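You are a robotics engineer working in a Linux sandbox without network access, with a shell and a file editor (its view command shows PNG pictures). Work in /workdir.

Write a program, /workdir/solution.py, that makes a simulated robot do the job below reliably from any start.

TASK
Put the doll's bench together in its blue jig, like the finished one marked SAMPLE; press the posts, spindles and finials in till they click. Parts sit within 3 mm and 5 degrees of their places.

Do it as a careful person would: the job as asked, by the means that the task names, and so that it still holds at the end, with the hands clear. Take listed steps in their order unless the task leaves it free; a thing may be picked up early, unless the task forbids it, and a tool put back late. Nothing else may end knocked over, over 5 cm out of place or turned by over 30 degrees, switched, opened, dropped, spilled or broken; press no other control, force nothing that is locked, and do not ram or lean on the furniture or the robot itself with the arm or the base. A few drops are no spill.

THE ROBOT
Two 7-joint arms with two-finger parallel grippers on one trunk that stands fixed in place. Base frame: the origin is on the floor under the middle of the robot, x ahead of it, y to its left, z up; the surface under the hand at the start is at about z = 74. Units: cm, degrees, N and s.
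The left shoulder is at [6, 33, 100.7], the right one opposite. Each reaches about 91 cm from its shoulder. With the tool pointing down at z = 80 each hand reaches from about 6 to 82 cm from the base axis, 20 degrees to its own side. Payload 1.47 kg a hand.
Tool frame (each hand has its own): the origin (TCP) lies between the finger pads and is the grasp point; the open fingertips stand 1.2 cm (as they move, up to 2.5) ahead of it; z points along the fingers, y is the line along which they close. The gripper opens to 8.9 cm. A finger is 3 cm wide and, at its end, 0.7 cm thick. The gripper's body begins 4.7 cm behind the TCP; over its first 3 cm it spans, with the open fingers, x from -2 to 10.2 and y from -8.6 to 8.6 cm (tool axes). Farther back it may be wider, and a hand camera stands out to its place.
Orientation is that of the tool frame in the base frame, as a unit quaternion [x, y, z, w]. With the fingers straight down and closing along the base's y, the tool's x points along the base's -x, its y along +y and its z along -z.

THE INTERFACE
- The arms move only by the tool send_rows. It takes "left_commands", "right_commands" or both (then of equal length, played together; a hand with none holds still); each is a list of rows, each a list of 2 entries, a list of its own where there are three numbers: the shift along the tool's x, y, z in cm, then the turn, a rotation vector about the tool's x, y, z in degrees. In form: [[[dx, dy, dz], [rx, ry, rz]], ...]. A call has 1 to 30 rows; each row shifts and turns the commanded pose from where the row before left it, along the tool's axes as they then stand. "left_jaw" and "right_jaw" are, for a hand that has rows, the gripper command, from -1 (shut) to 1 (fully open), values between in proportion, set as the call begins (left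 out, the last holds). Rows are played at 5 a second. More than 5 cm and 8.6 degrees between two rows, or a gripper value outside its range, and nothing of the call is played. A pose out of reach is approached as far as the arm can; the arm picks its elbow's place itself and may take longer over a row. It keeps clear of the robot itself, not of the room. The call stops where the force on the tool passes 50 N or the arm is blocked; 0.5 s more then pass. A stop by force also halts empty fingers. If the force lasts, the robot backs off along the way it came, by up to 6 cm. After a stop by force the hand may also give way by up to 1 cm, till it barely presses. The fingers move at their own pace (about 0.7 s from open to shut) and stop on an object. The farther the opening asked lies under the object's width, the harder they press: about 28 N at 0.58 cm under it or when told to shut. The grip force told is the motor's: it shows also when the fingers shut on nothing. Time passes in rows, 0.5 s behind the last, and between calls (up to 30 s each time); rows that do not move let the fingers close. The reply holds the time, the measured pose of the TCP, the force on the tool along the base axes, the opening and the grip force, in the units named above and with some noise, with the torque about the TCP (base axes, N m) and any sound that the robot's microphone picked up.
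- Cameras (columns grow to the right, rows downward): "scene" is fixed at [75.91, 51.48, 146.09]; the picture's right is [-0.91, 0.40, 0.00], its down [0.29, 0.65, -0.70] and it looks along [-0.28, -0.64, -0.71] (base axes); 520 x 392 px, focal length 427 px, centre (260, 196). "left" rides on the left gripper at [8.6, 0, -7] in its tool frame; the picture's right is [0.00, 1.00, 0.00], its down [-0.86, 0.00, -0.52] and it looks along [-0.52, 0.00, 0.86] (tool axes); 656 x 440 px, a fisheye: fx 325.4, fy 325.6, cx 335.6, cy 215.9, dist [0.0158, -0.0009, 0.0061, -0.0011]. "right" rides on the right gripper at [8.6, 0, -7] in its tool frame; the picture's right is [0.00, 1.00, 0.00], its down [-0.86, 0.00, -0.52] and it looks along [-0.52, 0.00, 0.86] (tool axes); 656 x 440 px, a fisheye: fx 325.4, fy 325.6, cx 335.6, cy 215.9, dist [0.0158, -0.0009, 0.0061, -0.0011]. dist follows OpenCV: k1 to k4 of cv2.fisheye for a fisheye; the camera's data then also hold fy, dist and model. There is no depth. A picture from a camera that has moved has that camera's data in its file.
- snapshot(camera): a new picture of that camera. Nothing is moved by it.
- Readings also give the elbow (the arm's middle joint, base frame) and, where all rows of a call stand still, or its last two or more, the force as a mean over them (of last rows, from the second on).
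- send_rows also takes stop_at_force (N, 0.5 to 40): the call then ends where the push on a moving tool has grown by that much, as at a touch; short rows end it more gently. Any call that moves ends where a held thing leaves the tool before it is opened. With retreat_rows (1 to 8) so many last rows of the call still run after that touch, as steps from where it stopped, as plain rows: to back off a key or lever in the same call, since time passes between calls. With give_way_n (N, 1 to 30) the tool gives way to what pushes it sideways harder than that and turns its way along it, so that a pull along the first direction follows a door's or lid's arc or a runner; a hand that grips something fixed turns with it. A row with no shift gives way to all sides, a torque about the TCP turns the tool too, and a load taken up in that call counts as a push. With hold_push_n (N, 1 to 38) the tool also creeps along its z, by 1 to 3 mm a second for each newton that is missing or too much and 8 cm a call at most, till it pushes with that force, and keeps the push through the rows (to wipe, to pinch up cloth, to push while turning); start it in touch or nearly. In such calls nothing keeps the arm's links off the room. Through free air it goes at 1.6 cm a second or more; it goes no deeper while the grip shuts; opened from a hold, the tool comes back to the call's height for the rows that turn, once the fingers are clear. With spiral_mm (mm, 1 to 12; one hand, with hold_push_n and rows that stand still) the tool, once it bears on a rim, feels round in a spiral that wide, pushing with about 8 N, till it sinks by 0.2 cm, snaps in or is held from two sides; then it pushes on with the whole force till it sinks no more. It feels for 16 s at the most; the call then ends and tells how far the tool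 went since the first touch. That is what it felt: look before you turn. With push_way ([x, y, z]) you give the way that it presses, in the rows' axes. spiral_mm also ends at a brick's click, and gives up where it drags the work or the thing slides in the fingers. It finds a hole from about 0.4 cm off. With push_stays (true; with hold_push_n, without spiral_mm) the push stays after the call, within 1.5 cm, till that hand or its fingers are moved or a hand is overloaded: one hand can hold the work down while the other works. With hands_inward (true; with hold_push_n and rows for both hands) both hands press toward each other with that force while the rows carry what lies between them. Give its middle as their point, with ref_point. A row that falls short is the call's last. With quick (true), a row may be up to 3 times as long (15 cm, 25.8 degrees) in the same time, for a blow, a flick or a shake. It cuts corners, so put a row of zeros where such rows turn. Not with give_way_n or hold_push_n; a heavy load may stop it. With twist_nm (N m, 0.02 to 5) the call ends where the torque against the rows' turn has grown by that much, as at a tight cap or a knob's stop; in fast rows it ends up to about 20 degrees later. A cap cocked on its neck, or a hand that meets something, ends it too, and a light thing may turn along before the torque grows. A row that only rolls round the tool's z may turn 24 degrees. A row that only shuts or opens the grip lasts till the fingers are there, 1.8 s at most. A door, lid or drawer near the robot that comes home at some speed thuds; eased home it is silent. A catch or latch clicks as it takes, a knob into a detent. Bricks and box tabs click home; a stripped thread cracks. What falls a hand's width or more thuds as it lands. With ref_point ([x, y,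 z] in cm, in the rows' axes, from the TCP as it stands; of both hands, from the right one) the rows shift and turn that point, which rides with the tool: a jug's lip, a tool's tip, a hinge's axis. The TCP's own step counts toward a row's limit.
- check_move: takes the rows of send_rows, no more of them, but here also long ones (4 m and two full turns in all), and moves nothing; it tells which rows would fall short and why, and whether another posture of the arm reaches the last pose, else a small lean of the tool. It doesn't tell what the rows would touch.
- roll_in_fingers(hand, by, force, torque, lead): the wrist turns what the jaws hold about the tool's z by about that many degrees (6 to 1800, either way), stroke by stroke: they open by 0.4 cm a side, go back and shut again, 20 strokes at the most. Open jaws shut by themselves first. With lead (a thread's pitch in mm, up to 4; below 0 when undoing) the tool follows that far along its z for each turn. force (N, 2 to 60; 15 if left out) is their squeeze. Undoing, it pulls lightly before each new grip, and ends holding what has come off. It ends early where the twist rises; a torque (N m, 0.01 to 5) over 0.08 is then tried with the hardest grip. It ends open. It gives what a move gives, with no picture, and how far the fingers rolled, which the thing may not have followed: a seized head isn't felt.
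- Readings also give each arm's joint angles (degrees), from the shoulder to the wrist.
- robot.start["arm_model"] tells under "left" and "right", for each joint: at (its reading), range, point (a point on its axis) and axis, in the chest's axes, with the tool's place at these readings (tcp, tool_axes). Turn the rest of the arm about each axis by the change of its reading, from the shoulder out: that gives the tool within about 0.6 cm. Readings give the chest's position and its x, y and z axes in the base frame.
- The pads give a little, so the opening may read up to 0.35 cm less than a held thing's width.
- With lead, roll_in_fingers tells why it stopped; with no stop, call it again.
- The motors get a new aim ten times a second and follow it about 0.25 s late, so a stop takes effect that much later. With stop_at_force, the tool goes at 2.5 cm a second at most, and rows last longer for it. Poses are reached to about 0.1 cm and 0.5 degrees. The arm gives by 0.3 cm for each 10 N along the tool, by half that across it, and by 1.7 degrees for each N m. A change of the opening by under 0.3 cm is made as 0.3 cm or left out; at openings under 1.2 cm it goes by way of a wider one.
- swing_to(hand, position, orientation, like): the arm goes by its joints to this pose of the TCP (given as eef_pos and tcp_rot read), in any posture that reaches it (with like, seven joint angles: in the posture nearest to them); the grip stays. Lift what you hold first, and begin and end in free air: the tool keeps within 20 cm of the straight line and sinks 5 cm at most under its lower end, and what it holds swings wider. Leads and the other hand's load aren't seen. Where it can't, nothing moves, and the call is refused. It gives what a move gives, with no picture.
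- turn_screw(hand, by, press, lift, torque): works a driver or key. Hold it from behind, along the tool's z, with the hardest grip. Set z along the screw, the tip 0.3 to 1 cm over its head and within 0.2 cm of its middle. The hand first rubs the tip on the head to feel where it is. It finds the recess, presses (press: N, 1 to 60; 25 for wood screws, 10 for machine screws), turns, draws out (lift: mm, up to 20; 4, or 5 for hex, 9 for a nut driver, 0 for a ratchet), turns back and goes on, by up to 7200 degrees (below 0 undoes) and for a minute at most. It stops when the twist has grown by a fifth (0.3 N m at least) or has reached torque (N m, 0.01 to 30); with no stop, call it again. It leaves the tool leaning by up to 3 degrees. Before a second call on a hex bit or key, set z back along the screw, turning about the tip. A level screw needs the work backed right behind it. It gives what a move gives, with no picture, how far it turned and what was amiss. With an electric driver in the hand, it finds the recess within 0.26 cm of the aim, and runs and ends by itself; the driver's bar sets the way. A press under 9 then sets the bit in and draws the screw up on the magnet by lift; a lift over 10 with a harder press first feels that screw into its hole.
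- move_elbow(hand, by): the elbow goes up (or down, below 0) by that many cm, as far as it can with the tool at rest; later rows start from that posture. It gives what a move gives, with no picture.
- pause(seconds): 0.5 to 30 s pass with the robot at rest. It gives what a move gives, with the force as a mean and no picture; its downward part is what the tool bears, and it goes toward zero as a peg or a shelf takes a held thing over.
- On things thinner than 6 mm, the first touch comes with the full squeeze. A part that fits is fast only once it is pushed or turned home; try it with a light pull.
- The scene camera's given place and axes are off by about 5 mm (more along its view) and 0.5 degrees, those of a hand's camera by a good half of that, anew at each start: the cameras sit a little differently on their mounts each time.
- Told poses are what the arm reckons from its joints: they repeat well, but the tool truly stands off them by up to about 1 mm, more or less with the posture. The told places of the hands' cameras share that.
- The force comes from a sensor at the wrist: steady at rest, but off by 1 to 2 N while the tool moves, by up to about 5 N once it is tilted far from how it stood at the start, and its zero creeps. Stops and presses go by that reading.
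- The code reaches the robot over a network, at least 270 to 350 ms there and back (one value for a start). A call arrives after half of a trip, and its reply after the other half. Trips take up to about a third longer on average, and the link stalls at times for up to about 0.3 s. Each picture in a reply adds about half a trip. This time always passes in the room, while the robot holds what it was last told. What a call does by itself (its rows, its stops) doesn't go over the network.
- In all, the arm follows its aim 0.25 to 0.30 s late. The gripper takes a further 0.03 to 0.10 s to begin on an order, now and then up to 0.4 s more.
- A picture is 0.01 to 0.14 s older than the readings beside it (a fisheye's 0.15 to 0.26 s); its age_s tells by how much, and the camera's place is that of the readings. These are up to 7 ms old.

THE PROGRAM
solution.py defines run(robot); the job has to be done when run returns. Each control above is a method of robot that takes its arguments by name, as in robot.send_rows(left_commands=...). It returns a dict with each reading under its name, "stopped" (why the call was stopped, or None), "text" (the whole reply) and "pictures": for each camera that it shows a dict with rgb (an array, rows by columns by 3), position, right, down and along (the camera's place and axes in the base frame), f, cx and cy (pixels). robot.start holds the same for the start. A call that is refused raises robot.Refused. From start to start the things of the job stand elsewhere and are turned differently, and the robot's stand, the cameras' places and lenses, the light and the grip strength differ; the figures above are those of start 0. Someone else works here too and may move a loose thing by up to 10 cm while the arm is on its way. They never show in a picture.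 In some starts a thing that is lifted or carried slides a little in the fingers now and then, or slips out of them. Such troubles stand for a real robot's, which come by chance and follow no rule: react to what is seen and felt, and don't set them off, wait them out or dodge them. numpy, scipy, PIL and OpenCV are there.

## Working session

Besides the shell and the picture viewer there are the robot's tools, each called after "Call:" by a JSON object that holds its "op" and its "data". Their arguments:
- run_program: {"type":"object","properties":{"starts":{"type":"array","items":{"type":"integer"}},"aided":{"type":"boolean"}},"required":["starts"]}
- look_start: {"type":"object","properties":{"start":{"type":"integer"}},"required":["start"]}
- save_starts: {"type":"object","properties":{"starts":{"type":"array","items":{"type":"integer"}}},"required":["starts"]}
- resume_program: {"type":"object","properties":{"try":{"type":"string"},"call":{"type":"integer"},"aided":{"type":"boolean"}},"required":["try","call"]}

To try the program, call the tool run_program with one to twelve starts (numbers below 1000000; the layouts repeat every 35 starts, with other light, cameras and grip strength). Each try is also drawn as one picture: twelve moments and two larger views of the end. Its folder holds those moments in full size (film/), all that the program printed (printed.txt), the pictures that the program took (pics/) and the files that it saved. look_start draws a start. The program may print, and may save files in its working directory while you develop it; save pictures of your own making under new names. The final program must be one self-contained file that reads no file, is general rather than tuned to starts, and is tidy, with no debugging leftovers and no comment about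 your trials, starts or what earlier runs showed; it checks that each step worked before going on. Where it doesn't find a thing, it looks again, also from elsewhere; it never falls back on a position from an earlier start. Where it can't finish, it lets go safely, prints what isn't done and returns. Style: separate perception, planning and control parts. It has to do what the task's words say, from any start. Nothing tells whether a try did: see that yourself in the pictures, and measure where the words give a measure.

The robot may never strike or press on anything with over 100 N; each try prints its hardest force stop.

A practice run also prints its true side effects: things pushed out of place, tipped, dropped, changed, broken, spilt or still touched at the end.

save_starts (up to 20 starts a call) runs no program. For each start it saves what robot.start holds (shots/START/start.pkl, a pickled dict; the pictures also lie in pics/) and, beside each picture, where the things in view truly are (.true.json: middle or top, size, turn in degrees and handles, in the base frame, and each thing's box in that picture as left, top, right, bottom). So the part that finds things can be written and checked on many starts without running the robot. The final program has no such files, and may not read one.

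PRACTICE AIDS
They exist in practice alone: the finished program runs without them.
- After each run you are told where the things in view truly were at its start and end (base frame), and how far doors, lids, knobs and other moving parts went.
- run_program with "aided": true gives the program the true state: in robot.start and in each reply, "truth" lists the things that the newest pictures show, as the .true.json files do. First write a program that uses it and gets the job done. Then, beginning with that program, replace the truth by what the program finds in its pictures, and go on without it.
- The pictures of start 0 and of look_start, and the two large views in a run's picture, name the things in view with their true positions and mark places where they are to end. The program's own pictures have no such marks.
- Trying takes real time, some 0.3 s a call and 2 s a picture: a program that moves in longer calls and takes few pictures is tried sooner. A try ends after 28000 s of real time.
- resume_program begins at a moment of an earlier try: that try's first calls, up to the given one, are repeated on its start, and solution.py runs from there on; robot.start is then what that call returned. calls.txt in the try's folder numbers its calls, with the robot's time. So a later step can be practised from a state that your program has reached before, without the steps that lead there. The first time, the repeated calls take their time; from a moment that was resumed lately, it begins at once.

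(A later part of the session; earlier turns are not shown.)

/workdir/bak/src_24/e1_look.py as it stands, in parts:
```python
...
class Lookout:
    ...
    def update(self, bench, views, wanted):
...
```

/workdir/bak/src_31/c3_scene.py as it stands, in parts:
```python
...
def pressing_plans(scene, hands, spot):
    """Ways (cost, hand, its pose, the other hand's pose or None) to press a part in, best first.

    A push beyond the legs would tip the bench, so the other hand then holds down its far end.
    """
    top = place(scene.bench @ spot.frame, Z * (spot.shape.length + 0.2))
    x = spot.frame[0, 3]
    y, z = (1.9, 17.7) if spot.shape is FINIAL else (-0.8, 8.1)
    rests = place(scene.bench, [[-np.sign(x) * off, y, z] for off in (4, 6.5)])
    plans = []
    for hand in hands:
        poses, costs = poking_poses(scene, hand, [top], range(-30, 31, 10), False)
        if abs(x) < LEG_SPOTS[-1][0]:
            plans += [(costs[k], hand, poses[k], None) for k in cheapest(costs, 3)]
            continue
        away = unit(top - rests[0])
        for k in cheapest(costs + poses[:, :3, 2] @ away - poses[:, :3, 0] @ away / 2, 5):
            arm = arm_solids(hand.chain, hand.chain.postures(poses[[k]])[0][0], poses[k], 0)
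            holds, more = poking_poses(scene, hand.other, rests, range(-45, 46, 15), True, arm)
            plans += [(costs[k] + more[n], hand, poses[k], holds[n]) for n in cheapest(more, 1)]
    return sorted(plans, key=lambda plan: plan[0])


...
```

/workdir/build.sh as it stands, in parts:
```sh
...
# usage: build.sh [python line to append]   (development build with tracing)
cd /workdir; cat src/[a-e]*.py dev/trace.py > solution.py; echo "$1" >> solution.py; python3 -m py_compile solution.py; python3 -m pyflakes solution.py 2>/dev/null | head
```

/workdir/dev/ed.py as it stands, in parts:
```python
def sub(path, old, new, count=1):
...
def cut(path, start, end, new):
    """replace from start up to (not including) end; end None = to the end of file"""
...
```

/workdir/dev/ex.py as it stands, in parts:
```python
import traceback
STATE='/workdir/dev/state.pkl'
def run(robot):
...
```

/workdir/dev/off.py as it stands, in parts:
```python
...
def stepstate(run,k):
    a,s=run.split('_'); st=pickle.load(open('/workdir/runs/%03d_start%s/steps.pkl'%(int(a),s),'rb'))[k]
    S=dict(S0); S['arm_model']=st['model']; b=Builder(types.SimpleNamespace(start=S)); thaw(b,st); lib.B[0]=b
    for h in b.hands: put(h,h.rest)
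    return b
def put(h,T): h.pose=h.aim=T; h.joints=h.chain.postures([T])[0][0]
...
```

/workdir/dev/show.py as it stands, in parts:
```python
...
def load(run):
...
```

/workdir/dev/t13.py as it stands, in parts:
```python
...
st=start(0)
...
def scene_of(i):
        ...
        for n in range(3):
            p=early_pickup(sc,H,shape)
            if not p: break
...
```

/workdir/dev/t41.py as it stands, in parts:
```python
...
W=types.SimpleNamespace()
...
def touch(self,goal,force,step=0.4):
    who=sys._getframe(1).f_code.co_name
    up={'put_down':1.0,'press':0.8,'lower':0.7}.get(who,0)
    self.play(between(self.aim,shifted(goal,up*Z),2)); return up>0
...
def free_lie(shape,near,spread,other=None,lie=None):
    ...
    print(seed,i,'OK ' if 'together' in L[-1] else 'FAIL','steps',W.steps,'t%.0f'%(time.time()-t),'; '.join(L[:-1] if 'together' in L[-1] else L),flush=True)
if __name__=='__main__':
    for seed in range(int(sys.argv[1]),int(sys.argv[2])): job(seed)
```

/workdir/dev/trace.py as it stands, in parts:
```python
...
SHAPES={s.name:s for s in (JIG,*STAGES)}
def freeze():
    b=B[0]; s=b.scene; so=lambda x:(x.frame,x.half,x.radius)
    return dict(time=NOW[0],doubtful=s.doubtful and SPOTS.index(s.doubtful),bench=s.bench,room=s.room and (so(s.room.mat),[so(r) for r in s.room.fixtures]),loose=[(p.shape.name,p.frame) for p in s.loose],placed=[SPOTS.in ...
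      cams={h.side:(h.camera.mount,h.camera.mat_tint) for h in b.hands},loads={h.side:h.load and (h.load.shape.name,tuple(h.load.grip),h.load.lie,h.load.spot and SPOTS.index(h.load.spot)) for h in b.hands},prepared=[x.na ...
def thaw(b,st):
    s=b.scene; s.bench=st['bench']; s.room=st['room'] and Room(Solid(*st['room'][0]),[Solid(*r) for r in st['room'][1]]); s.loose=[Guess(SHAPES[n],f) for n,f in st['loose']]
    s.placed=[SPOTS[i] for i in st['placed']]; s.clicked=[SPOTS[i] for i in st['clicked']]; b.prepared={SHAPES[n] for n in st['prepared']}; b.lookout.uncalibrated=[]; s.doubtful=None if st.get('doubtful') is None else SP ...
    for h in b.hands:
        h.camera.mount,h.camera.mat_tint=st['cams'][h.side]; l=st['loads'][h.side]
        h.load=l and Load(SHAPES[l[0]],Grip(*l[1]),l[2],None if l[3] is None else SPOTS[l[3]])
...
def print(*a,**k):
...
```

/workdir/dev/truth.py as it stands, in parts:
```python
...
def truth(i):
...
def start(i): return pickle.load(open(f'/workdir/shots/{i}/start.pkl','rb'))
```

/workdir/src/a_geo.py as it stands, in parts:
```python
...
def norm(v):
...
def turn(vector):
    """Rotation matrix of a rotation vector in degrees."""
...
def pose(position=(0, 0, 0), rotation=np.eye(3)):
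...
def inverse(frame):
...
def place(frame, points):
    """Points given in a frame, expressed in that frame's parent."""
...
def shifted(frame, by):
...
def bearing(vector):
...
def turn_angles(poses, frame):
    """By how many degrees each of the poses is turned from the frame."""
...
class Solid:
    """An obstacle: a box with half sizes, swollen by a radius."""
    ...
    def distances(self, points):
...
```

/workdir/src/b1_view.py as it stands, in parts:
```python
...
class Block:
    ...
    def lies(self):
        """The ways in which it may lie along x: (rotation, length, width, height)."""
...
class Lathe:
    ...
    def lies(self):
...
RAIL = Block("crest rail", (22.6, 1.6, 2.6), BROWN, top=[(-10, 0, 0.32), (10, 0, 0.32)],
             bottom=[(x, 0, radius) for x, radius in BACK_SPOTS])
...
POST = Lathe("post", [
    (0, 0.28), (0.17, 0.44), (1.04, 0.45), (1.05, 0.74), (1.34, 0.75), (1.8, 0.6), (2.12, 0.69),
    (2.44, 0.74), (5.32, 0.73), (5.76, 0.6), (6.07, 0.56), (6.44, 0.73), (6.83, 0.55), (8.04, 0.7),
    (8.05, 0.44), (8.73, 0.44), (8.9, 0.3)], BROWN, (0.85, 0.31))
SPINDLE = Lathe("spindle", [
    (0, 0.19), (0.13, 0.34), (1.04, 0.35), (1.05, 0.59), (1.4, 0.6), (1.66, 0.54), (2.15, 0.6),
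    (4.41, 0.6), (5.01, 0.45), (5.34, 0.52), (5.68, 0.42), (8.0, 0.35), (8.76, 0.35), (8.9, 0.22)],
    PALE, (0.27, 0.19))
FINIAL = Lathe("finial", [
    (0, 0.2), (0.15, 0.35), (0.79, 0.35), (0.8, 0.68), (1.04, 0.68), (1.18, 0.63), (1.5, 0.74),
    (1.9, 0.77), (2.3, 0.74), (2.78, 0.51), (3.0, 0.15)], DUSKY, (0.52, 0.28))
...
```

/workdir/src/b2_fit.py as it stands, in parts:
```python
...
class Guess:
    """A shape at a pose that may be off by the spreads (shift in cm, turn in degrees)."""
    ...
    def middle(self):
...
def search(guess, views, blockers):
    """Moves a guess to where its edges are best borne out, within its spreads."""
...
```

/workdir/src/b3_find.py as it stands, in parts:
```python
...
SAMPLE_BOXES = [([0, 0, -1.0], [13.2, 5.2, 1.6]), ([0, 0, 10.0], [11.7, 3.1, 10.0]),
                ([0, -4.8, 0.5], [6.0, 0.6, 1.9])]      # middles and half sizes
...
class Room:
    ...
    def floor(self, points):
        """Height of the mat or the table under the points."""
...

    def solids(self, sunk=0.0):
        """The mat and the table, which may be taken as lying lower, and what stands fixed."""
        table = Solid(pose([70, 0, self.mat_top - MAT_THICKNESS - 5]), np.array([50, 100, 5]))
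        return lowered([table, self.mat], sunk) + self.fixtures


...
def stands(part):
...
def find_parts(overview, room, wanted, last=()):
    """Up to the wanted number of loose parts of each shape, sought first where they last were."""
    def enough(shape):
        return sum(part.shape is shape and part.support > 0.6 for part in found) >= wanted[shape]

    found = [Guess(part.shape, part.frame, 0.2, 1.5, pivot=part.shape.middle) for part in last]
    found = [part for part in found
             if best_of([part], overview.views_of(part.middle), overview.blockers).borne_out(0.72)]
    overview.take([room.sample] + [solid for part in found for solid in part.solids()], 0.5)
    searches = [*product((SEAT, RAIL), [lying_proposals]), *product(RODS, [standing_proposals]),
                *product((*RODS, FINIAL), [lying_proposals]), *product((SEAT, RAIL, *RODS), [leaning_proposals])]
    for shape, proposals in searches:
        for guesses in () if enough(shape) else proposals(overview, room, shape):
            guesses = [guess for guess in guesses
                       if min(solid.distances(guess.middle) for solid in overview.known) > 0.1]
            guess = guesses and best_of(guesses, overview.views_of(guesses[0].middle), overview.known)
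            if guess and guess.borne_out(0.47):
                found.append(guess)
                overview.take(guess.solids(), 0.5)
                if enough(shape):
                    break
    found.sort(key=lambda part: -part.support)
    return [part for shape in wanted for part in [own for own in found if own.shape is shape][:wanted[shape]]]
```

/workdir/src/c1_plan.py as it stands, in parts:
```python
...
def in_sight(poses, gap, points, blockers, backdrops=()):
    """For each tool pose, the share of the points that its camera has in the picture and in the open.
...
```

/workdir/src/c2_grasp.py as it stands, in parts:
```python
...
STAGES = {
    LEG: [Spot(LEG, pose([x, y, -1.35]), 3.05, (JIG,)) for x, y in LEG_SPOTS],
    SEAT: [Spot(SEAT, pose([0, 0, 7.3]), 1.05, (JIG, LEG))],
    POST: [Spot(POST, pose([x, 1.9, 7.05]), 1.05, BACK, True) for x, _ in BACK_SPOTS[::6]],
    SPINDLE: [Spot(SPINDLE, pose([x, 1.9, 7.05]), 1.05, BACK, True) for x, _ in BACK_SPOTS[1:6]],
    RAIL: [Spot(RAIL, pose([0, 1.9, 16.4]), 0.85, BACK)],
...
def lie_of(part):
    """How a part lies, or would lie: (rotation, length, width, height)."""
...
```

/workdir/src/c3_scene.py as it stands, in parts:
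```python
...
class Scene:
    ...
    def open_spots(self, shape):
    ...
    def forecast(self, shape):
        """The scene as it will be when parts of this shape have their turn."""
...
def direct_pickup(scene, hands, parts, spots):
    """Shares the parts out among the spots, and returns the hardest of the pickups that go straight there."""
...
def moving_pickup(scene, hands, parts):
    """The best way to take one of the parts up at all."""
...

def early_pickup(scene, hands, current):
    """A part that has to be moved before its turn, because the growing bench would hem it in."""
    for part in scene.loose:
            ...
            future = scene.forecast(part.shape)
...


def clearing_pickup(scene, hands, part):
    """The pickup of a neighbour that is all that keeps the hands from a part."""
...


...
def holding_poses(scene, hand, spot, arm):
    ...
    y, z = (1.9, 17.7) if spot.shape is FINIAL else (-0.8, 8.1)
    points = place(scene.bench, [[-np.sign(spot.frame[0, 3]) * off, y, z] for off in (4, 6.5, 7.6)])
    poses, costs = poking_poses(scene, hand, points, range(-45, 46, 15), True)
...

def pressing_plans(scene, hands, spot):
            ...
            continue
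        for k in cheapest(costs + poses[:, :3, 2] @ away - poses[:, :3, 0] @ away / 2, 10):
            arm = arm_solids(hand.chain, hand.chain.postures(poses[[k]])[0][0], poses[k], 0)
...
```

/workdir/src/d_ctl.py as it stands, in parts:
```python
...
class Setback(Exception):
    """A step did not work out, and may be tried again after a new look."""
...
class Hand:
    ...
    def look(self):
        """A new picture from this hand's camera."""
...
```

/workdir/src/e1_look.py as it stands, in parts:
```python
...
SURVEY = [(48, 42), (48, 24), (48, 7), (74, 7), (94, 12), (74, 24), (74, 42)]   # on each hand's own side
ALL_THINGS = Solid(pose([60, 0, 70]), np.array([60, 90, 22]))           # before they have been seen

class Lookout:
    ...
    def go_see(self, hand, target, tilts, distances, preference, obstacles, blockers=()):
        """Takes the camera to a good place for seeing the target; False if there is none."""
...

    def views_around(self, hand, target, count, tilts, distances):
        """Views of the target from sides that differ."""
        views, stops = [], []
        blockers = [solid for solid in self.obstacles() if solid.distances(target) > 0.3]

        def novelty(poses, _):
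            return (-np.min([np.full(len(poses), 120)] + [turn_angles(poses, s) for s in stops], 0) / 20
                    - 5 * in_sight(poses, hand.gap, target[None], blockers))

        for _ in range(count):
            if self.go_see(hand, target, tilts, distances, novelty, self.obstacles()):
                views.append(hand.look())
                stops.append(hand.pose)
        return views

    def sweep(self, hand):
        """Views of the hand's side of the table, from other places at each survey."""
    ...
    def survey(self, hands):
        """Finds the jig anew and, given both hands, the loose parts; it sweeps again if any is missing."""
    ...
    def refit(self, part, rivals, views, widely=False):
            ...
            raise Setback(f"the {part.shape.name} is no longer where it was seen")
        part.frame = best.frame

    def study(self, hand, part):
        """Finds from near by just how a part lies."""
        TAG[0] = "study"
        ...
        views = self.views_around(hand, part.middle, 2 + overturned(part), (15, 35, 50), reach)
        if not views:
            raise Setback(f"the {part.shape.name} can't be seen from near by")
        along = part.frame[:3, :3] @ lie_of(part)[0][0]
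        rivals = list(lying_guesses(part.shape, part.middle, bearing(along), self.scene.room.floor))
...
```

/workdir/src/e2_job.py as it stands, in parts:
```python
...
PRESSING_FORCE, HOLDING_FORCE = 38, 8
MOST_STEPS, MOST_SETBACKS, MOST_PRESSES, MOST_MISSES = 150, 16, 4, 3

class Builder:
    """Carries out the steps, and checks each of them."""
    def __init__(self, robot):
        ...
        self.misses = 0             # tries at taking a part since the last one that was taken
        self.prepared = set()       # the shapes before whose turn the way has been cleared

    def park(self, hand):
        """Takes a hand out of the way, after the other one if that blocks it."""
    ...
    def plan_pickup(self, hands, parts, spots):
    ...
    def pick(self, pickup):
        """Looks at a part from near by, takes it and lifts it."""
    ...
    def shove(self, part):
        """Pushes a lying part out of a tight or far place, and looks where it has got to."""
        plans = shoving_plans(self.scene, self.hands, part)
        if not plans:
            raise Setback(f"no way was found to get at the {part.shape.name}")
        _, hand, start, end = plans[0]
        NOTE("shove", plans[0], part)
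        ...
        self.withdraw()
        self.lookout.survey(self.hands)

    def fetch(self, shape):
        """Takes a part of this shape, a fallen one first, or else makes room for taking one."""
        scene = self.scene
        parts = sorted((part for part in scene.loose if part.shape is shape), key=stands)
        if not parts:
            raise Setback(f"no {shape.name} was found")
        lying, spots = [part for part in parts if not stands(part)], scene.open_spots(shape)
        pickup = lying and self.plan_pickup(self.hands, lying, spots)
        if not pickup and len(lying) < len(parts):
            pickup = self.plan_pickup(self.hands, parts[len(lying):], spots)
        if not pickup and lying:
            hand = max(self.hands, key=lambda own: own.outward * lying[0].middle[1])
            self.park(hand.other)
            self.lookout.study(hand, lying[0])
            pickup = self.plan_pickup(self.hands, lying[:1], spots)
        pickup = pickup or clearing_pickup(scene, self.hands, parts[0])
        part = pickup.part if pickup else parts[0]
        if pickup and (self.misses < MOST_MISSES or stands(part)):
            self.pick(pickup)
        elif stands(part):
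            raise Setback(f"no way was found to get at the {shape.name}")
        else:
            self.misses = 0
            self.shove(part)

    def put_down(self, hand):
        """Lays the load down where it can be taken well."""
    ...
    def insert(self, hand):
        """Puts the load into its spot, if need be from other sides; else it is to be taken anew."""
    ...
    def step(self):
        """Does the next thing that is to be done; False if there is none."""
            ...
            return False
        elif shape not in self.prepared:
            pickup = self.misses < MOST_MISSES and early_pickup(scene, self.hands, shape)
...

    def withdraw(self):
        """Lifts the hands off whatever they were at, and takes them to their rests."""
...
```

```bash
cd /workdir && cat > /tmp/e.py <<'EOF'
import sys; sys.path.insert(0,'/workdir/dev')
from ed import *
sub('src/c3_scene.py','for off in (4, 6.5, 7.6)]','for off in (4, 6.5)]')
sub('src/c3_scene.py','@ away / 2, 10):','@ away / 2, 7):')
# views from afar
sub('src/e1_look.py','''ALL_THINGS = ''','''FROM_AFAR = (0, 15, 30, 45, 60), (22, 28, 35, 42)                       # tilts and distances
ALL_THINGS = ''')
cut('src/e1_look.py','    def views_around(','    def sweep(','''    def views_around(self, hand, target, count, tilts, distances):
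        """Views of the target from sides that differ, from farther off if it doesn't show otherwise."""
        views, stops, obstacles = [], [], self.obstacles()
        blockers = [solid for solid in obstacles if solid.distances(target) > 0.3]

        def novelty(poses, _):
            turned = np.min([np.full(len(poses), 120)] + [turn_angles(poses, stop) for stop in stops], 0)
            return np.where(in_sight(poses, hand.gap, target[None], blockers), -turned / 20, np.inf)

        for _ in range(count):
            if any(self.go_see(hand, target, *places, novelty, obstacles) for places in ((tilts, distances), FROM_AFAR)):
                views.append(hand.look())
                stops.append(hand.pose)
        return views

''')
sub('src/e1_look.py','''        """Finds from near by just how a part lies."""''','''        """Finds from near by just how a part lies, if the hand's camera can get to see it."""''')
sub('src/e1_look.py','''        if not views:
            raise Setback(f"the {part.shape.name} can't be seen from near by")
''','''        if not views:
            return
''')
# floor clamp
sub('src/b3_find.py','''    def solids(self, sunk=0.0):
        """The mat and the table''','''    def uphold(self, part):
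        """Lifts the guess at a part if it has sunk a little into the floor."""
        thickness = min(height for *_, height in part.shape.lies())
        depth = self.floor(part.middle) + thickness / 2 - 0.07 - part.middle[2]
        if 0 < depth < 0.45:
            part.frame = shifted(part.frame, depth * Z)

    def solids(self, sunk=0.0):
        """The mat and the table''')
sub('src/b3_find.py','''    found.sort(key=lambda part: -part.support)
''','''    for part in found:
        room.uphold(part)
    found.sort(key=lambda part: -part.support)
''')
sub('src/e1_look.py','''        part.frame = best.frame
''','''        part.frame = best.frame
        self.scene.room.uphold(part)
''')
cut('src/c3_scene.py','def early_pickup(','def clearing_pickup(','''def hemmed_part(scene, hands, current):
    """A part that has to be moved before its turn, because the growing bench would hem it in, or None."""
    for part in scene.loose:
        if part.shape is not current and not stands(part):
            future = scene.forecast(part.shape)
            if not direct_pickup(future, hands, [part], scene.open_spots(part.shape)):
                later = moving_pickup(future, hands, [part])
                if not later or moving_pickup(scene, hands, [part]).cost < later.cost - 0.5:
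                    return part
    return None


''')
sub('src/e2_job.py','MOST_STEPS, MOST_SETBACKS, MOST_PRESSES, MOST_MISSES = 150, 16, 4, 3','MOST_STEPS, MOST_SETBACKS, MOST_PRESSES, MOST_MISSES, MOST_CLEARINGS = 150, 20, 4, 3, 6')
sub('src/e2_job.py','''        self.prepared = set()       # the shapes before whose turn the way has been cleared
''','''        self.clearings = Counter()  # for each stage, the tries at moving parts before they are hemmed in
''')
sub('src/e2_job.py','''        """Pushes a lying part out of a tight or far place, and looks where it has got to."""''','''        """Pushes a lying part out of a tight or far place, and looks where it has got to; False if it can't."""''')
sub('src/e2_job.py','''        if not plans:
            raise Setback(f"no way was found to get at the {part.shape.name}")
''','''        if not plans:
            return False
''')
cut('src/e2_job.py','''        self.lookout.survey(self.hands)

    def fetch(''','    def put_down(','''        self.lookout.survey(self.hands)
        return True

    def fetch(self, parts, spots=None):
        """Takes one of the parts, a fallen one first, or else makes room for that; False if it can't."""
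        scene, parts = self.scene, sorted(parts, key=stands)
        lying = [part for part in parts if not stands(part)]
        pickup = lying and self.plan_pickup(self.hands, lying, spots)
        if not pickup and lying:
            hand = max(self.hands, key=lambda own: own.outward * lying[0].middle[1])
            self.park(hand.other)
            self.lookout.study(hand, lying[0])
            pickup = self.plan_pickup(self.hands, lying[:1], spots) or clearing_pickup(scene, self.hands, lying[0])
        if lying and (not pickup or self.misses >= MOST_MISSES):
            self.misses = 0
            if self.shove(pickup.part if pickup and not stands(pickup.part) else lying[0]):
                return True
        if not pickup and len(lying) < len(parts):
            pickup = (self.plan_pickup(self.hands, parts[len(lying):], spots)
                      or clearing_pickup(scene, self.hands, parts[-1]))
        if pickup:
            self.pick(pickup)
        return bool(pickup)

''')
cut('src/e2_job.py','        elif shape not in self.prepared:','    def withdraw(','''        elif self.clearings[shape] < MOST_CLEARINGS:
            self.clearings[shape] += 1
            part = hemmed_part(scene, self.hands, shape)
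            if not (part and self.fetch([part])):
                self.clearings[shape] = MOST_CLEARINGS
        elif not self.fetch([part for part in scene.loose if part.shape is shape], scene.open_spots(shape)):
            raise Setback(f"no {shape.name} was found that can be got at")
        return True

''')
sub('dev/trace.py',"prepared=[x.name for x in b.prepared]","prepared=[x.name for x,n in b.clearings.items() if n>=MOST_CLEARINGS]")
sub('dev/trace.py',"b.prepared={SHAPES[n] for n in st['prepared']}","b.clearings=Counter({SHAPES[n]:MOST_CLEARINGS for n in st['prepared']})")
sub('dev/t13.py',"p=early_pickup(sc,H,shape)","p=hemmed_part(sc,H,shape); p=p and moving_pickup(sc,H,[p])")
EOF
python3 /tmp/e.py; grep -n "prepared\|early_pickup" dev/*.py src/*.py | cut -c1-120; grep -h '^SURVEY' runs/0{2,3}*/detail.txt | sed 's/.*jig \(\[[^]]*\]\).*racks \[(\(\[[^]]*\]\).*/\2/' | sort | uniq -c | tr '\n' ' '
cat > dev/t42.py <<'EOF'
"""Drops close round the bench: is there a way to get at the part? usage: t42.py first last"""
from t41 import *
def case(seed):
    r=W.r=np.random.default_rng(seed); i=int(r.integers(35)); sc=scene_of(i); shape=[SPINDLE,SPINDLE,FINIAL,POST,RAIL][seed%5]
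    sample=pose([r.uniform(92,97),r.uniform(-15,15),76.3],turn(-90*Z)); sc.room.fixtures[:0]=[Solid(sample@pose(m),np.array(h)) for m,h in SAMPLE_BOXES]
    sc=sc.forecast(shape); spots=[STAGES[shape][k] for k in r.permutation(len(STAGES[shape]))]; n=r.integers(len(spots)); sc.placed+=spots[:n]; sc.clicked=list(sc.placed)
    own=[p for p in sc.loose if p.shape is shape]; sc.loose=[p for p in sc.loose if p.shape is not shape]+own[n+1:]
    b=W.b=lib.B[0]=Builder(types.SimpleNamespace(start=start(i),Refused=Refused)); b.scene.__dict__.update(sc.__dict__); b.lookout.uncalibrated=[]
    for h in b.hands: put(h,h.rest)
    W.truth=list(sc.loose); W.bench=sc.bench; W.log=[]; W.fell=W.pending=None; W.steps=0; W.drop=W.move=0
    g=free_lie(shape,place(sc.bench@spots[n].frame,0*Z),9 if shape is not RAIL else 12)
    if not g: return
    W.truth.append(g); b.clearings=Counter({s:99 for s in STAGES}); t=time.time(); res='FAIL'
    for k in range(4):
        try:
            b.withdraw(); b.lookout.survey(b.hands)
            while W.steps<14 and res=='FAIL':
                lying=sum(p.shape is shape and not stands(p) for p in W.truth)
                b.step()
                if not any(p.shape is shape and not stands(p) and norm(p.middle-g.middle)<12 for p in W.truth): res='OK'
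            break
        except Setback as e: W.log.append(str(e))
    rel=inverse(sc.bench)@g.frame
    print(seed,i,res,shape.name,n,g.middle[:2].round(1),'rel',place(rel,shape.middle)[:2].round(1),round(bearing(rel[:3,:3]@lie_of(g)[0][0])),'t%.0f'%(time.time()-t),'; '.join(W.log)[:150],flush=True)
    return b,g
if __name__=='__main__':
    for seed in range(int(sys.argv[1]),int(sys.argv[2])): case(seed)
EOF
cd dev; export OMP_NUM_THREADS=1; (timeout 500 python3 t42.py 0 200 > /tmp/a.txt 2>&1 &  timeout 500 python3 t42.py 200 400 > /tmp/b.txt 2>&1; wait); cat /tmp/a.txt /tmp/b.txt | wc -l;  cat /tmp/a.txt /tmp/b.txt | grep -v 'OK.* t[0-9]* $' | cut -c1-200
```

```text
dev/trace.py:22:      cams={h.side:(h.camera.mount,h.camera.mat_tint) for h in b.hands},loads={h.side:h.load and (h.load
dev/trace.py:25:    s.placed=[SPOTS[i] for i in st['placed']]; s.clicked=[SPOTS[i] for i in st['clicked']]; b.clearings=
     22 [100.0, 9.0]       2 [101.0, 12.0]      48 [110.0, 0.0]      12 [55.0, 28.0]      10 [60.0, 18.0]      15 [60.0, 33.0]       2 [68.0, -14.0]       6 [68.0, -24.0]       1 [68.0, -25.0]       1 [69.0, -12.0]       1 [69.0, -14.0]       5 [73.0, -19.0]       5 [73.0, -34.0]       1 [75.0, -19.0]       4 [90.0, -1.0]       1 [90.0, 4.0]       9 [92.0, 7.0]       2 [92.0, 9.0]       2 [93.0, 3.0]       3 [94.0, -8.0]       2 [94.0, 0.0]       3 [94.0, 2.0]       2 [94.0, 3.0]       4 [94.0, 4.0]      52 [95.0, -0.0]       2 [95.0, -5.0]       4 [95.0, -8.0]       1 [95.0, 13.0]       1 [95.0, 6.0]      21 [96.0, -5.0]       5 [96.0, 1.0]       4 [97.0, -1.0]       2 [97.0, -10.0]       2 [97.0, 11.0]       1 [98.0, 3.0]       1 [99.0, 11.0] 201
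0 29 FAIL spindle 2 [67.9 -4.2] rel [6.2 5.4] 176 t14 no spindle was found that can be got at; no spindle was found that can be got at; no spindle was found that can be got at; no spindle was found th
2 29 FAIL finial 0 [ 59.1 -11.9] rel [13.9 -3.4] 158 t11 the holding hand did not feel the bench; the holding hand did not feel the bench; the holding hand did not feel the bench; the holding hand did
5 23 FAIL spindle 1 [77.4  2.4] rel [4.6 9.9] 34 t18 no spindle was found that can be got at; no spindle was found that can be got at; no spindle was found that can be got at; no spindle was found tha
8 25 FAIL post 1 [63.7 16. ] rel [-14.    1.2] 94 t8 no post was found that can be got at; no post was found that can be got at; no post was found that can be got at; no post was found that can be got
11 4 FAIL spindle 0 [ 56.  -10.7] rel [ 2.7 -6.5] 164 t17 no spindle was found that can be got at; no spindle was found that can be got at
12 21 FAIL finial 0 [ 70.4 -12.7] rel [4.7 7.9] -141 t14 the holding hand did not feel the bench; the holding hand did not feel the bench; the holding hand did not feel the bench; the holding hand did
15 32 FAIL spindle 4 [56.6 -0.5] rel [ 2.5 -5.9] -171 t11 [shove]; no spindle was found that can be got at; no spindle was found that can be got at; no spindle was found that can be got at; no spindle
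16 18 FAIL spindle 3 [75.6 -1.8] rel [2.9 9.8] -148 t10 [shove]; no spindle was found that can be got at; no spindle was found that can be got at; no spindle was found that can be got at; no spindle w
21 10 OK spindle 3 [74.4  0.7] rel [5.6 7.5] 9 t9 [shove]; [shove]; [shove]; [shove]; [shove]
22 26 FAIL finial 0 [55.8 -5.8] rel [ 7.8 -6.7] -143 t10 the holding hand did not feel the bench; the holding hand did not feel the bench; the holding hand did not feel the bench; the holding hand did
25 17 FAIL spindle 0 [78.4 10.4] rel [-3.9  7.2] 177 t15 no spindle was found that can be got at; no spindle was found that can be got at
26 30 FAIL spindle 4 [68.9  4.2] rel [-2.2  6.4] -17 t6 no spindle was found that can be got at; no spindle was found that can be got at; no spindle was found that can be got at; no spindle was found 
28 23 FAIL post 1 [74.  15.5] rel [-8.5  6.5] 13 t11 [shove]; [shove]; no post was found that can be got at; no post was found that can be got at; no post was found that can be got at; no post was fou
30 3 FAIL spindle 3 [77.  -3.6] rel [6.3 7.4] 161 t8 no spindle was found that can be got at; no spindle was found that can be got at; no spindle was found that can be got at; no spindle was found tha
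35 3 FAIL spindle 2 [75.6  2. ] rel [0.6 7.3] 15 t13 no spindle was found that can be got at; no spindle was found that can be got at; no spindle was found that can be got at; no spindle was found tha
36 13 OK spindle 3 [61.8 14.4] rel [-7.4 -5.7] 174 t3 [shove]
37 5 FAIL finial 1 [63.5 19.5] rel [-13.7   0.3] -99 t15 [shove]; no finial was found that can be got at; no finial was found that can be got at; no finial was found that can be got at; no finial was 
41 23 FAIL spindle 4 [75.8  2.9] rel [4.1 8.3] 147 t5 no spindle was found that can be got at; no spindle was found that can be got at; no spindle was found that can be got at; no spindle was found th
43 17 FAIL post 0 [79.6 -8.5] rel [14.6  3.2] 69 t9 [shove]; the holding hand did not feel the bench; the holding hand did not feel the bench; the holding hand did not feel the bench; the holding hand
45 32 OK spindle 2 [68.7  9.6] rel [-7.6  6.2] 163 t10 no spindle was found that can be got at
46 17 FAIL spindle 4 [79.6 10.6] rel [-3.7  8.5] 172 t8 [shove]; no spindle was found that can be got at; no spindle was found that can be got at; no spindle was found that can be got at; no spindle w
47 3 FAIL finial 0 [72.3 12.8] rel [-10.7   6.8] 116 t10 the holding hand did not feel the bench; the holding hand did not feel the bench; the holding hand did not feel the bench; the holding hand did
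51 13 FAIL spindle 3 [61.2  7.4] rel [-0.4 -6.3] 15 t12 no spindle was found that can be got at; [shove]; no spindle was found that can be got at; no spindle was found that can be got at; no spindle w
56 12 FAIL spindle 1 [73.7 -8.4] rel [0.4 6.2] -171 t12 no spindle was found that can be got at; no spindle was found that can be got at; no spindle was found that can be got at; no spindle was found 
58 17 FAIL post 1 [81.1 -9.8] rel [16.3  4.3] -86 t6 no post was found that can be got at; no post was found that can be got at; no post was found that can be got at; no post was found that can be got
60 6 OK spindle 4 [73.   1.1] rel [ 0.9 10.5] 80 t3 [shove]
61 14 FAIL spindle 1 [74.8  9.5] rel [-2.5  7.3] -174 t16 no spindle was found that can be got at; no spindle was found that can be got at; no spindle was found that can be got at; no spindle was foun
62 15 FAIL finial 0 [69.6  6.7] rel [-4.7  7.1] 175 t12 the holding hand did not feel the bench; the holding hand did not feel the bench; the holding hand did not feel the bench; the holding hand did 
66 32 FAIL spindle 2 [68.7  7. ] rel [-5.   6.2] -7 t13 no spindle was found that can be got at; no spindle was found that can be got at; no spindle was found that can be got at; no spindle was found 
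70 22 FAIL spindle 3 [75.4  1.3] rel [9.9 6.1] 11 t7 no spindle was found that can be got at; no spindle was found that can be got at; no spindle was found that can be got at; no spindle was found tha
71 33 FAIL spindle 1 [68.9 16.6] rel [-4.6  6.4] 163 t18 [shove]; no spindle was found that can be got at; no spindle was found that can be got at; no spindle was found that can be got at; no spindle 
72 33 FAIL finial 0 [60.8 27. ] rel [-15.   -1.7] 73 t10 the holding hand did not feel the bench; the holding hand did not feel the bench; the holding hand did not feel the bench; the holding hand did
75 23 FAIL spindle 1 [77.   6.5] rel [0.5 9.5] -138 t16 no spindle was found that can be got at; no spindle was found that can be got at; no spindle was found that can be got at; no spindle was found 
76 19 OK spindle 0 [56.3 10.3] rel [-3.3 -6.2] 170 t15 [shove]; [shove]; [shove]; [shove]
79 3 OK crest rail 0 [78.8 -5.1] rel [8.3 8.8] -2 t3 [shove]
83 26 OK post 0 [56.1  9.6] rel [-7.6 -6.4] -171 t4 [shove]
84 22 OK crest rail 0 [80.  10.5] rel [ 0.7 10.7] -174 t5 [shove]
86 33 FAIL spindle 1 [68.9 10.3] rel [1.7 6.4] -15 t17 no spindle was found that can be got at; no spindle was found that can be got at; no spindle was found that can be got at; no spindle was found t
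87 21 FAIL finial 1 [69.1 -2.2] rel [-5.8  6.6] 110 t18 [shove]; no finial was found that can be got at; no finial was found that can be got at; no finial was found that can be got at; no finial was f
201 10 OK spindle 2 [69.5  0.2] rel [0.8 6.6] -5 t3 [shove]
202 6 FAIL finial 0 [63.2 15.8] rel [-13.8   0.7] 113 t14 the holding hand did not feel the bench; the holding hand did not feel the bench; the holding hand did not feel the bench; the holding hand di
206 18 FAIL spindle 4 [74.  -1.4] rel [2.4 8.3] -145 t5 no spindle was found that can be got at; no spindle was found that can be got at; no spindle was found that can be got at; no spindle was found 
210 9 FAIL spindle 2 [77.1 -2.1] rel [-0.9  9.6] -66 t12 no spindle was found that can be got at; no spindle was found that can be got at; no spindle was found that can be got at; no spindle was found
221 12 FAIL spindle 3 [ 76.7 -11.1] rel [3.1 9.2] -10 t8 no spindle was found that can be got at; no spindle was found that can be got at; no spindle was found that can be got at; no spindle was found
224 28 OK crest rail 0 [69.7  9.6] rel [-2.6  7.2] -175 t6 [shove]
226 31 OK spindle 3 [71.8 10.9] rel [1.1 9.3] -176 t3 [shove]
228 23 OK post 0 [65.3 20.1] rel [-13.1  -2.2] -81 t6 [shove]; [shove]
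230 20 OK spindle 2 [77.3  4.6] rel [7.4 9.8] -126 t4 [shove]; [shove]
231 7 FAIL spindle 2 [ 75.9 -10.8] rel [2.8 8.4] 14 t11 no spindle was found that can be got at; no spindle was found that can be got at; no spindle was found that can be got at; no spindle was found 
233 3 FAIL post 1 [77.3 -4.4] rel [7.2 7.5] 21 t6 no post was found that can be got at; no post was found that can be got at; no post was found that can be got at; no post was found that can be got at
235 23 OK spindle 4 [67.5 21.8] rel [-14.8  -0. ] 108 t3 [shove]
236 18 FAIL spindle 1 [72.1  7.6] rel [-6.7  7.1] -176 t15 no spindle was found that can be got at; no spindle was found that can be got at; no spindle was found that can be got at; no spindle was fou
237 27 FAIL finial 0 [63.5 28.9] rel [-16.9   1. ] 141 t9 the holding hand did not feel the bench; the holding hand did not feel the bench; the holding hand did not feel the bench; the holding hand di
246 24 FAIL spindle 1 [71.4  0.7] rel [9.5 8. ] -31 t18 no spindle was found that can be got at; [shove]; [shove]
247 10 FAIL finial 0 [79.1  2.5] rel [10.2  9.7] -161 t7 the holding hand did not feel the bench; the holding hand did not feel the bench; the holding hand did not feel the bench; the holding hand did
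250 13 FAIL spindle 0 [73.5  1.7] rel [5.3 6. ] 175 t15 no spindle was found that can be got at; no spindle was found that can be got at
251 3 FAIL spindle 2 [78.2  0.5] rel [2.7 9.6] -124 t12 no spindle was found that can be got at; no spindle was found that can be got at; no spindle was found that can be got at; no spindle was found 
252 29 FAIL finial 0 [72.9 -8.2] rel [10.2 10.4] 65 t10 the holding hand did not feel the bench; the holding hand did not feel the bench; the holding hand did not feel the bench; the holding hand did 
253 20 FAIL post 1 [75.8  2.5] rel [9.5 8.3] 147 t5 no post was found that can be got at; no post was found that can be got at; no post was found that can be got at; no post was found that can be got 
256 15 FAIL spindle 1 [68.5 -4.4] rel [6.4 6. ] 3 t19 no spindle was found that can be got at; no spindle was found that can be got at; no spindle was found that can be got at; no spindle was found th
257 26 FAIL finial 0 [ 58.9 -14.7] rel [16.7 -3.6] 107 t10 the holding hand did not feel the bench; the holding hand did not feel the bench; the holding hand did not feel the bench; the holding hand d
258 17 FAIL post 0 [68.8 -3.9] rel [ 7.3 -5.9] 173 t10 [shove]; the holding hand did not feel the bench; the holding hand did not feel the bench; the holding hand did not feel the bench; the holding h
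260 33 FAIL spindle 2 [69.1 15. ] rel [-3.   6.6] -10 t14 no spindle was found that can be got at; no spindle was found that can be got at; no spindle was found that can be got at; no spindle was foun
266 13 FAIL spindle 1 [61.7  2.8] rel [ 4.2 -5.8] 172 t19 [shove]; [shove]; no spindle was found that can be got at; no spindle was found that can be got at; no spindle was found that can be got at
267 20 FAIL finial 0 [73.8  4.9] rel [7.1 6.3] -30 t10 the holding hand did not feel the bench; the holding hand did not feel the bench; the holding hand did not feel the bench; the holding hand did n
270 20 FAIL spindle 0 [74.9 19.5] rel [-7.5  7.4] 152 t17 [shove]; [shove]
271 34 FAIL spindle 1 [68.2  0.1] rel [-8.1  5.7] 1 t17 [shove]; no spindle was found that can be got at; no spindle was found that can be got at; no spindle was found that can be got at; no spindle w
275 7 FAIL spindle 4 [73.6 -6.9] rel [-1.1  6.1] -16 t5 no spindle was found that can be got at; no spindle was found that can be got at; no spindle was found that can be got at; no spindle was found 
276 22 OK spindle 1 [67.2 25.5] rel [-14.3  -2.1] -78 t4 [shove]; [shove]
277 3 FAIL finial 0 [76.7 -6.9] rel [9.5 6.3] 76 t11 the holding hand did not feel the bench; the holding hand did not feel the bench; the holding hand did not feel the bench; the holding hand did not
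279 20 FAIL crest rail 0 [77.6  7.5] rel [ 4.5 10.1] 15 t30 [shove]; [shove]; [shove]; [shove]; [shove]; [shove]; [shove]; [shove]; [shove]; [shove]; [shove]; [shove]; [shove]; [shove]
280 13 FAIL spindle 4 [69.4 19.8] rel [-12.8   1.9] 85 t7 no spindle was found that can be got at; no spindle was found that can be got at; no spindle was found that can be got at; no spindle was foun
281 17 OK spindle 3 [80.1 14. ] rel [-6.8  9.9] -22 t2 [shove]
282 26 FAIL finial 0 [69.4 -3.4] rel [5.4 6.9] -44 t11 the holding hand did not feel the bench; the holding hand did not feel the bench; the holding hand did not feel the bench; the holding hand did n
287 32 FAIL finial 0 [ 59.3 -13.5] rel [15.5 -3.2] 168 t10 the holding hand did not feel the bench; the holding hand did not feel the bench; the holding hand did not feel the bench; the holding hand d
290 9 FAIL spindle 3 [75.7 -7.4] rel [4.4 8.2] -157 t9 [shove]; no spindle was found that can be got at; no spindle was found that can be got at; no spindle was found that can be got at; no spindle wa
292 34 FAIL finial 0 [ 68.9 -15.8] rel [7.8 6.4] -106 t10 the holding hand did not feel the bench; the holding hand did not feel the bench; the holding hand did not feel the bench; the holding hand di
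296 3 FAIL spindle 4 [74.4  1.6] rel [0.7 6.1] -6 t6 no spindle was found that can be got at; no spindle was found that can be got at; no spindle was found that can be got at; no spindle was found tha
298 16 OK post 0 [62.2 17.2] rel [-15.2  -0.3] -66 t3 [shove]
307 33 FAIL finial 1 [68.7 14.7] rel [-2.7  6.2] 111 t18 no finial was found that can be got at; no finial was found that can be got at; no finial was found that can be got at; no finial was found tha
```

```bash
cd /workdir/dev && sed -i "s/'press':0.8,/'press':0.8,'hold_down':0.8,/" t41.py && cat > /tmp/p.py <<'EOF'
import sys; sys.path.insert(0,'/workdir/dev')
from off import *
import re
for d in sorted(glob.glob('/workdir/runs/0*/steps.pkl')):
    t=open(d.replace('steps.pkl','detail.txt')).read()
    if 'slipped' not in t: continue
    try: S=pickle.load(open(d,'rb'))
    except Exception as e: continue
    out=[]
    for m in re.finditer(r'>>>> Setback: the ([a-z ]*) slipped',t):
        before=re.findall(r'      [lr] t[\d.]+ n\d+ p(\[[^]]*\])',t[:m.start()])[-1]
        k=re.search(r'STEP (\d+)',t[m.end():])
        if not k: continue
        st=S[int(k.group(1))]
        for n,f in st['loose']:
            g=Guess(SHAPES[n],f)
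            if n==m.group(1) and not stands(g): out.append('%s hand%s %s rel %s'%(n,before,g.middle.round(0),place(inverse(st['bench']),g.middle)[:2].round(0)))
    print(d.split('/')[3],' | '.join(out))
EOF
python3 /tmp/p.py
```

```text
024_start46 finial hand[ 40.74 -41.76 102.1 ] [ 57. -23.  76.] rel [ 15. -15.] | finial hand[ 40.74 -41.76 102.1 ] [90. 12. 75.] rel [ 7. 32.]
024_start47 
024_start52 spindle hand[51.59  0.55 84.51] [54. -2. 76.] rel [  1. -19.]
024_start57 spindle hand[ 72.29 -14.26 100.17] [ 79. -16.  76.] rel [27.  9.]
026_start78 seat hand[62.69  2.03 91.42] [63.  2. 85.] rel [-0.  0.] | post hand[65.83 18.9  95.64] [59. 21. 76.] rel [-19.  -4.] | crest rail hand[58.79  5.03 97.76] [58.  5. 80.] rel [-3. -4.]
026_start80 
026_start85 leg hand[57.05 27.23 89.43] [62. 27. 76.] rel [-25.  -1.] | seat hand[49.01  8.8  91.46] [49. 10. 76.] rel [ -8. -14.] | finial hand[ 59.9 -18.6 102.7] [ 61. -19.  76.] rel [20. -1.]
026_start86 
026_start91 leg hand[60.67  9.19 92.31] [57.  7. 76.] rel [-15.  -6.] | leg hand[ 50.51   6.27 102.8 ] [55. -2. 76.] rel [-6. -7.] | post hand[66.44 11.14 95.77] [62. 12. 76.] rel [-20.  -0.] | spindle hand[ 65.29 -12.54 105.78] [ 77. -10.  76.] rel [ 2. 14.]
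026_start92 seat hand[68.1  10.75 91.4 ] [59. 11. 76.] rel [ -0. -10.] | spindle hand[ 72.43 -17.73 105.81] [ 80. -21.  76.] rel [32. 10.]
027_start115 post hand[62.33  9.18 95.97] [66. 13. 76.] rel [-4. 19.] | post hand[68.08 14.43 81.39] [66. 13. 76.] rel [-3. 19.] | spindle hand[ 68.58 -20.17  95.81] [ 65. -15.  76.] rel [-2. -9.] | finial hand[ 76.06 -17.35  98.91] [ 63. -19.  76.] rel [ -4. -13.]
027_start121 
027_start122 leg hand[62.87 20.23 92.23] [64. 25. 76.] rel [-22.  -3.]
027_start126 
027_start127 crest rail hand[ 68.86  10.92 100.99] [62. 15. 76.] rel [-4. -7.] | finial hand[67.04  0.03 98.87] [ 61. -10.  76.] rel [22. -9.]
027_start132 
029_start149 post hand[72.21 15.41 95.58] [70. 15. 76.] rel [-18.   2.]
029_start153 spindle hand[ 72.73 -15.8   98.32] [ 68. -15.  76.] rel [22.  0.]
029_start159 seat hand[43.56  7.79 80.4 ] [44.  8. 76.] rel [ -1. -19.]
030_start160 leg hand[66.99 26.39 92.26] [63. 25. 76.] rel [-13.  -5.]
030_start164 seat hand[43.15 -2.05 80.52] [43. -2. 76.] rel [ 18. -19.]
030_start165 post hand[63.72 20.71 97.56] [63. 25. 76.] rel [-23.   0.]
030_start170 
```

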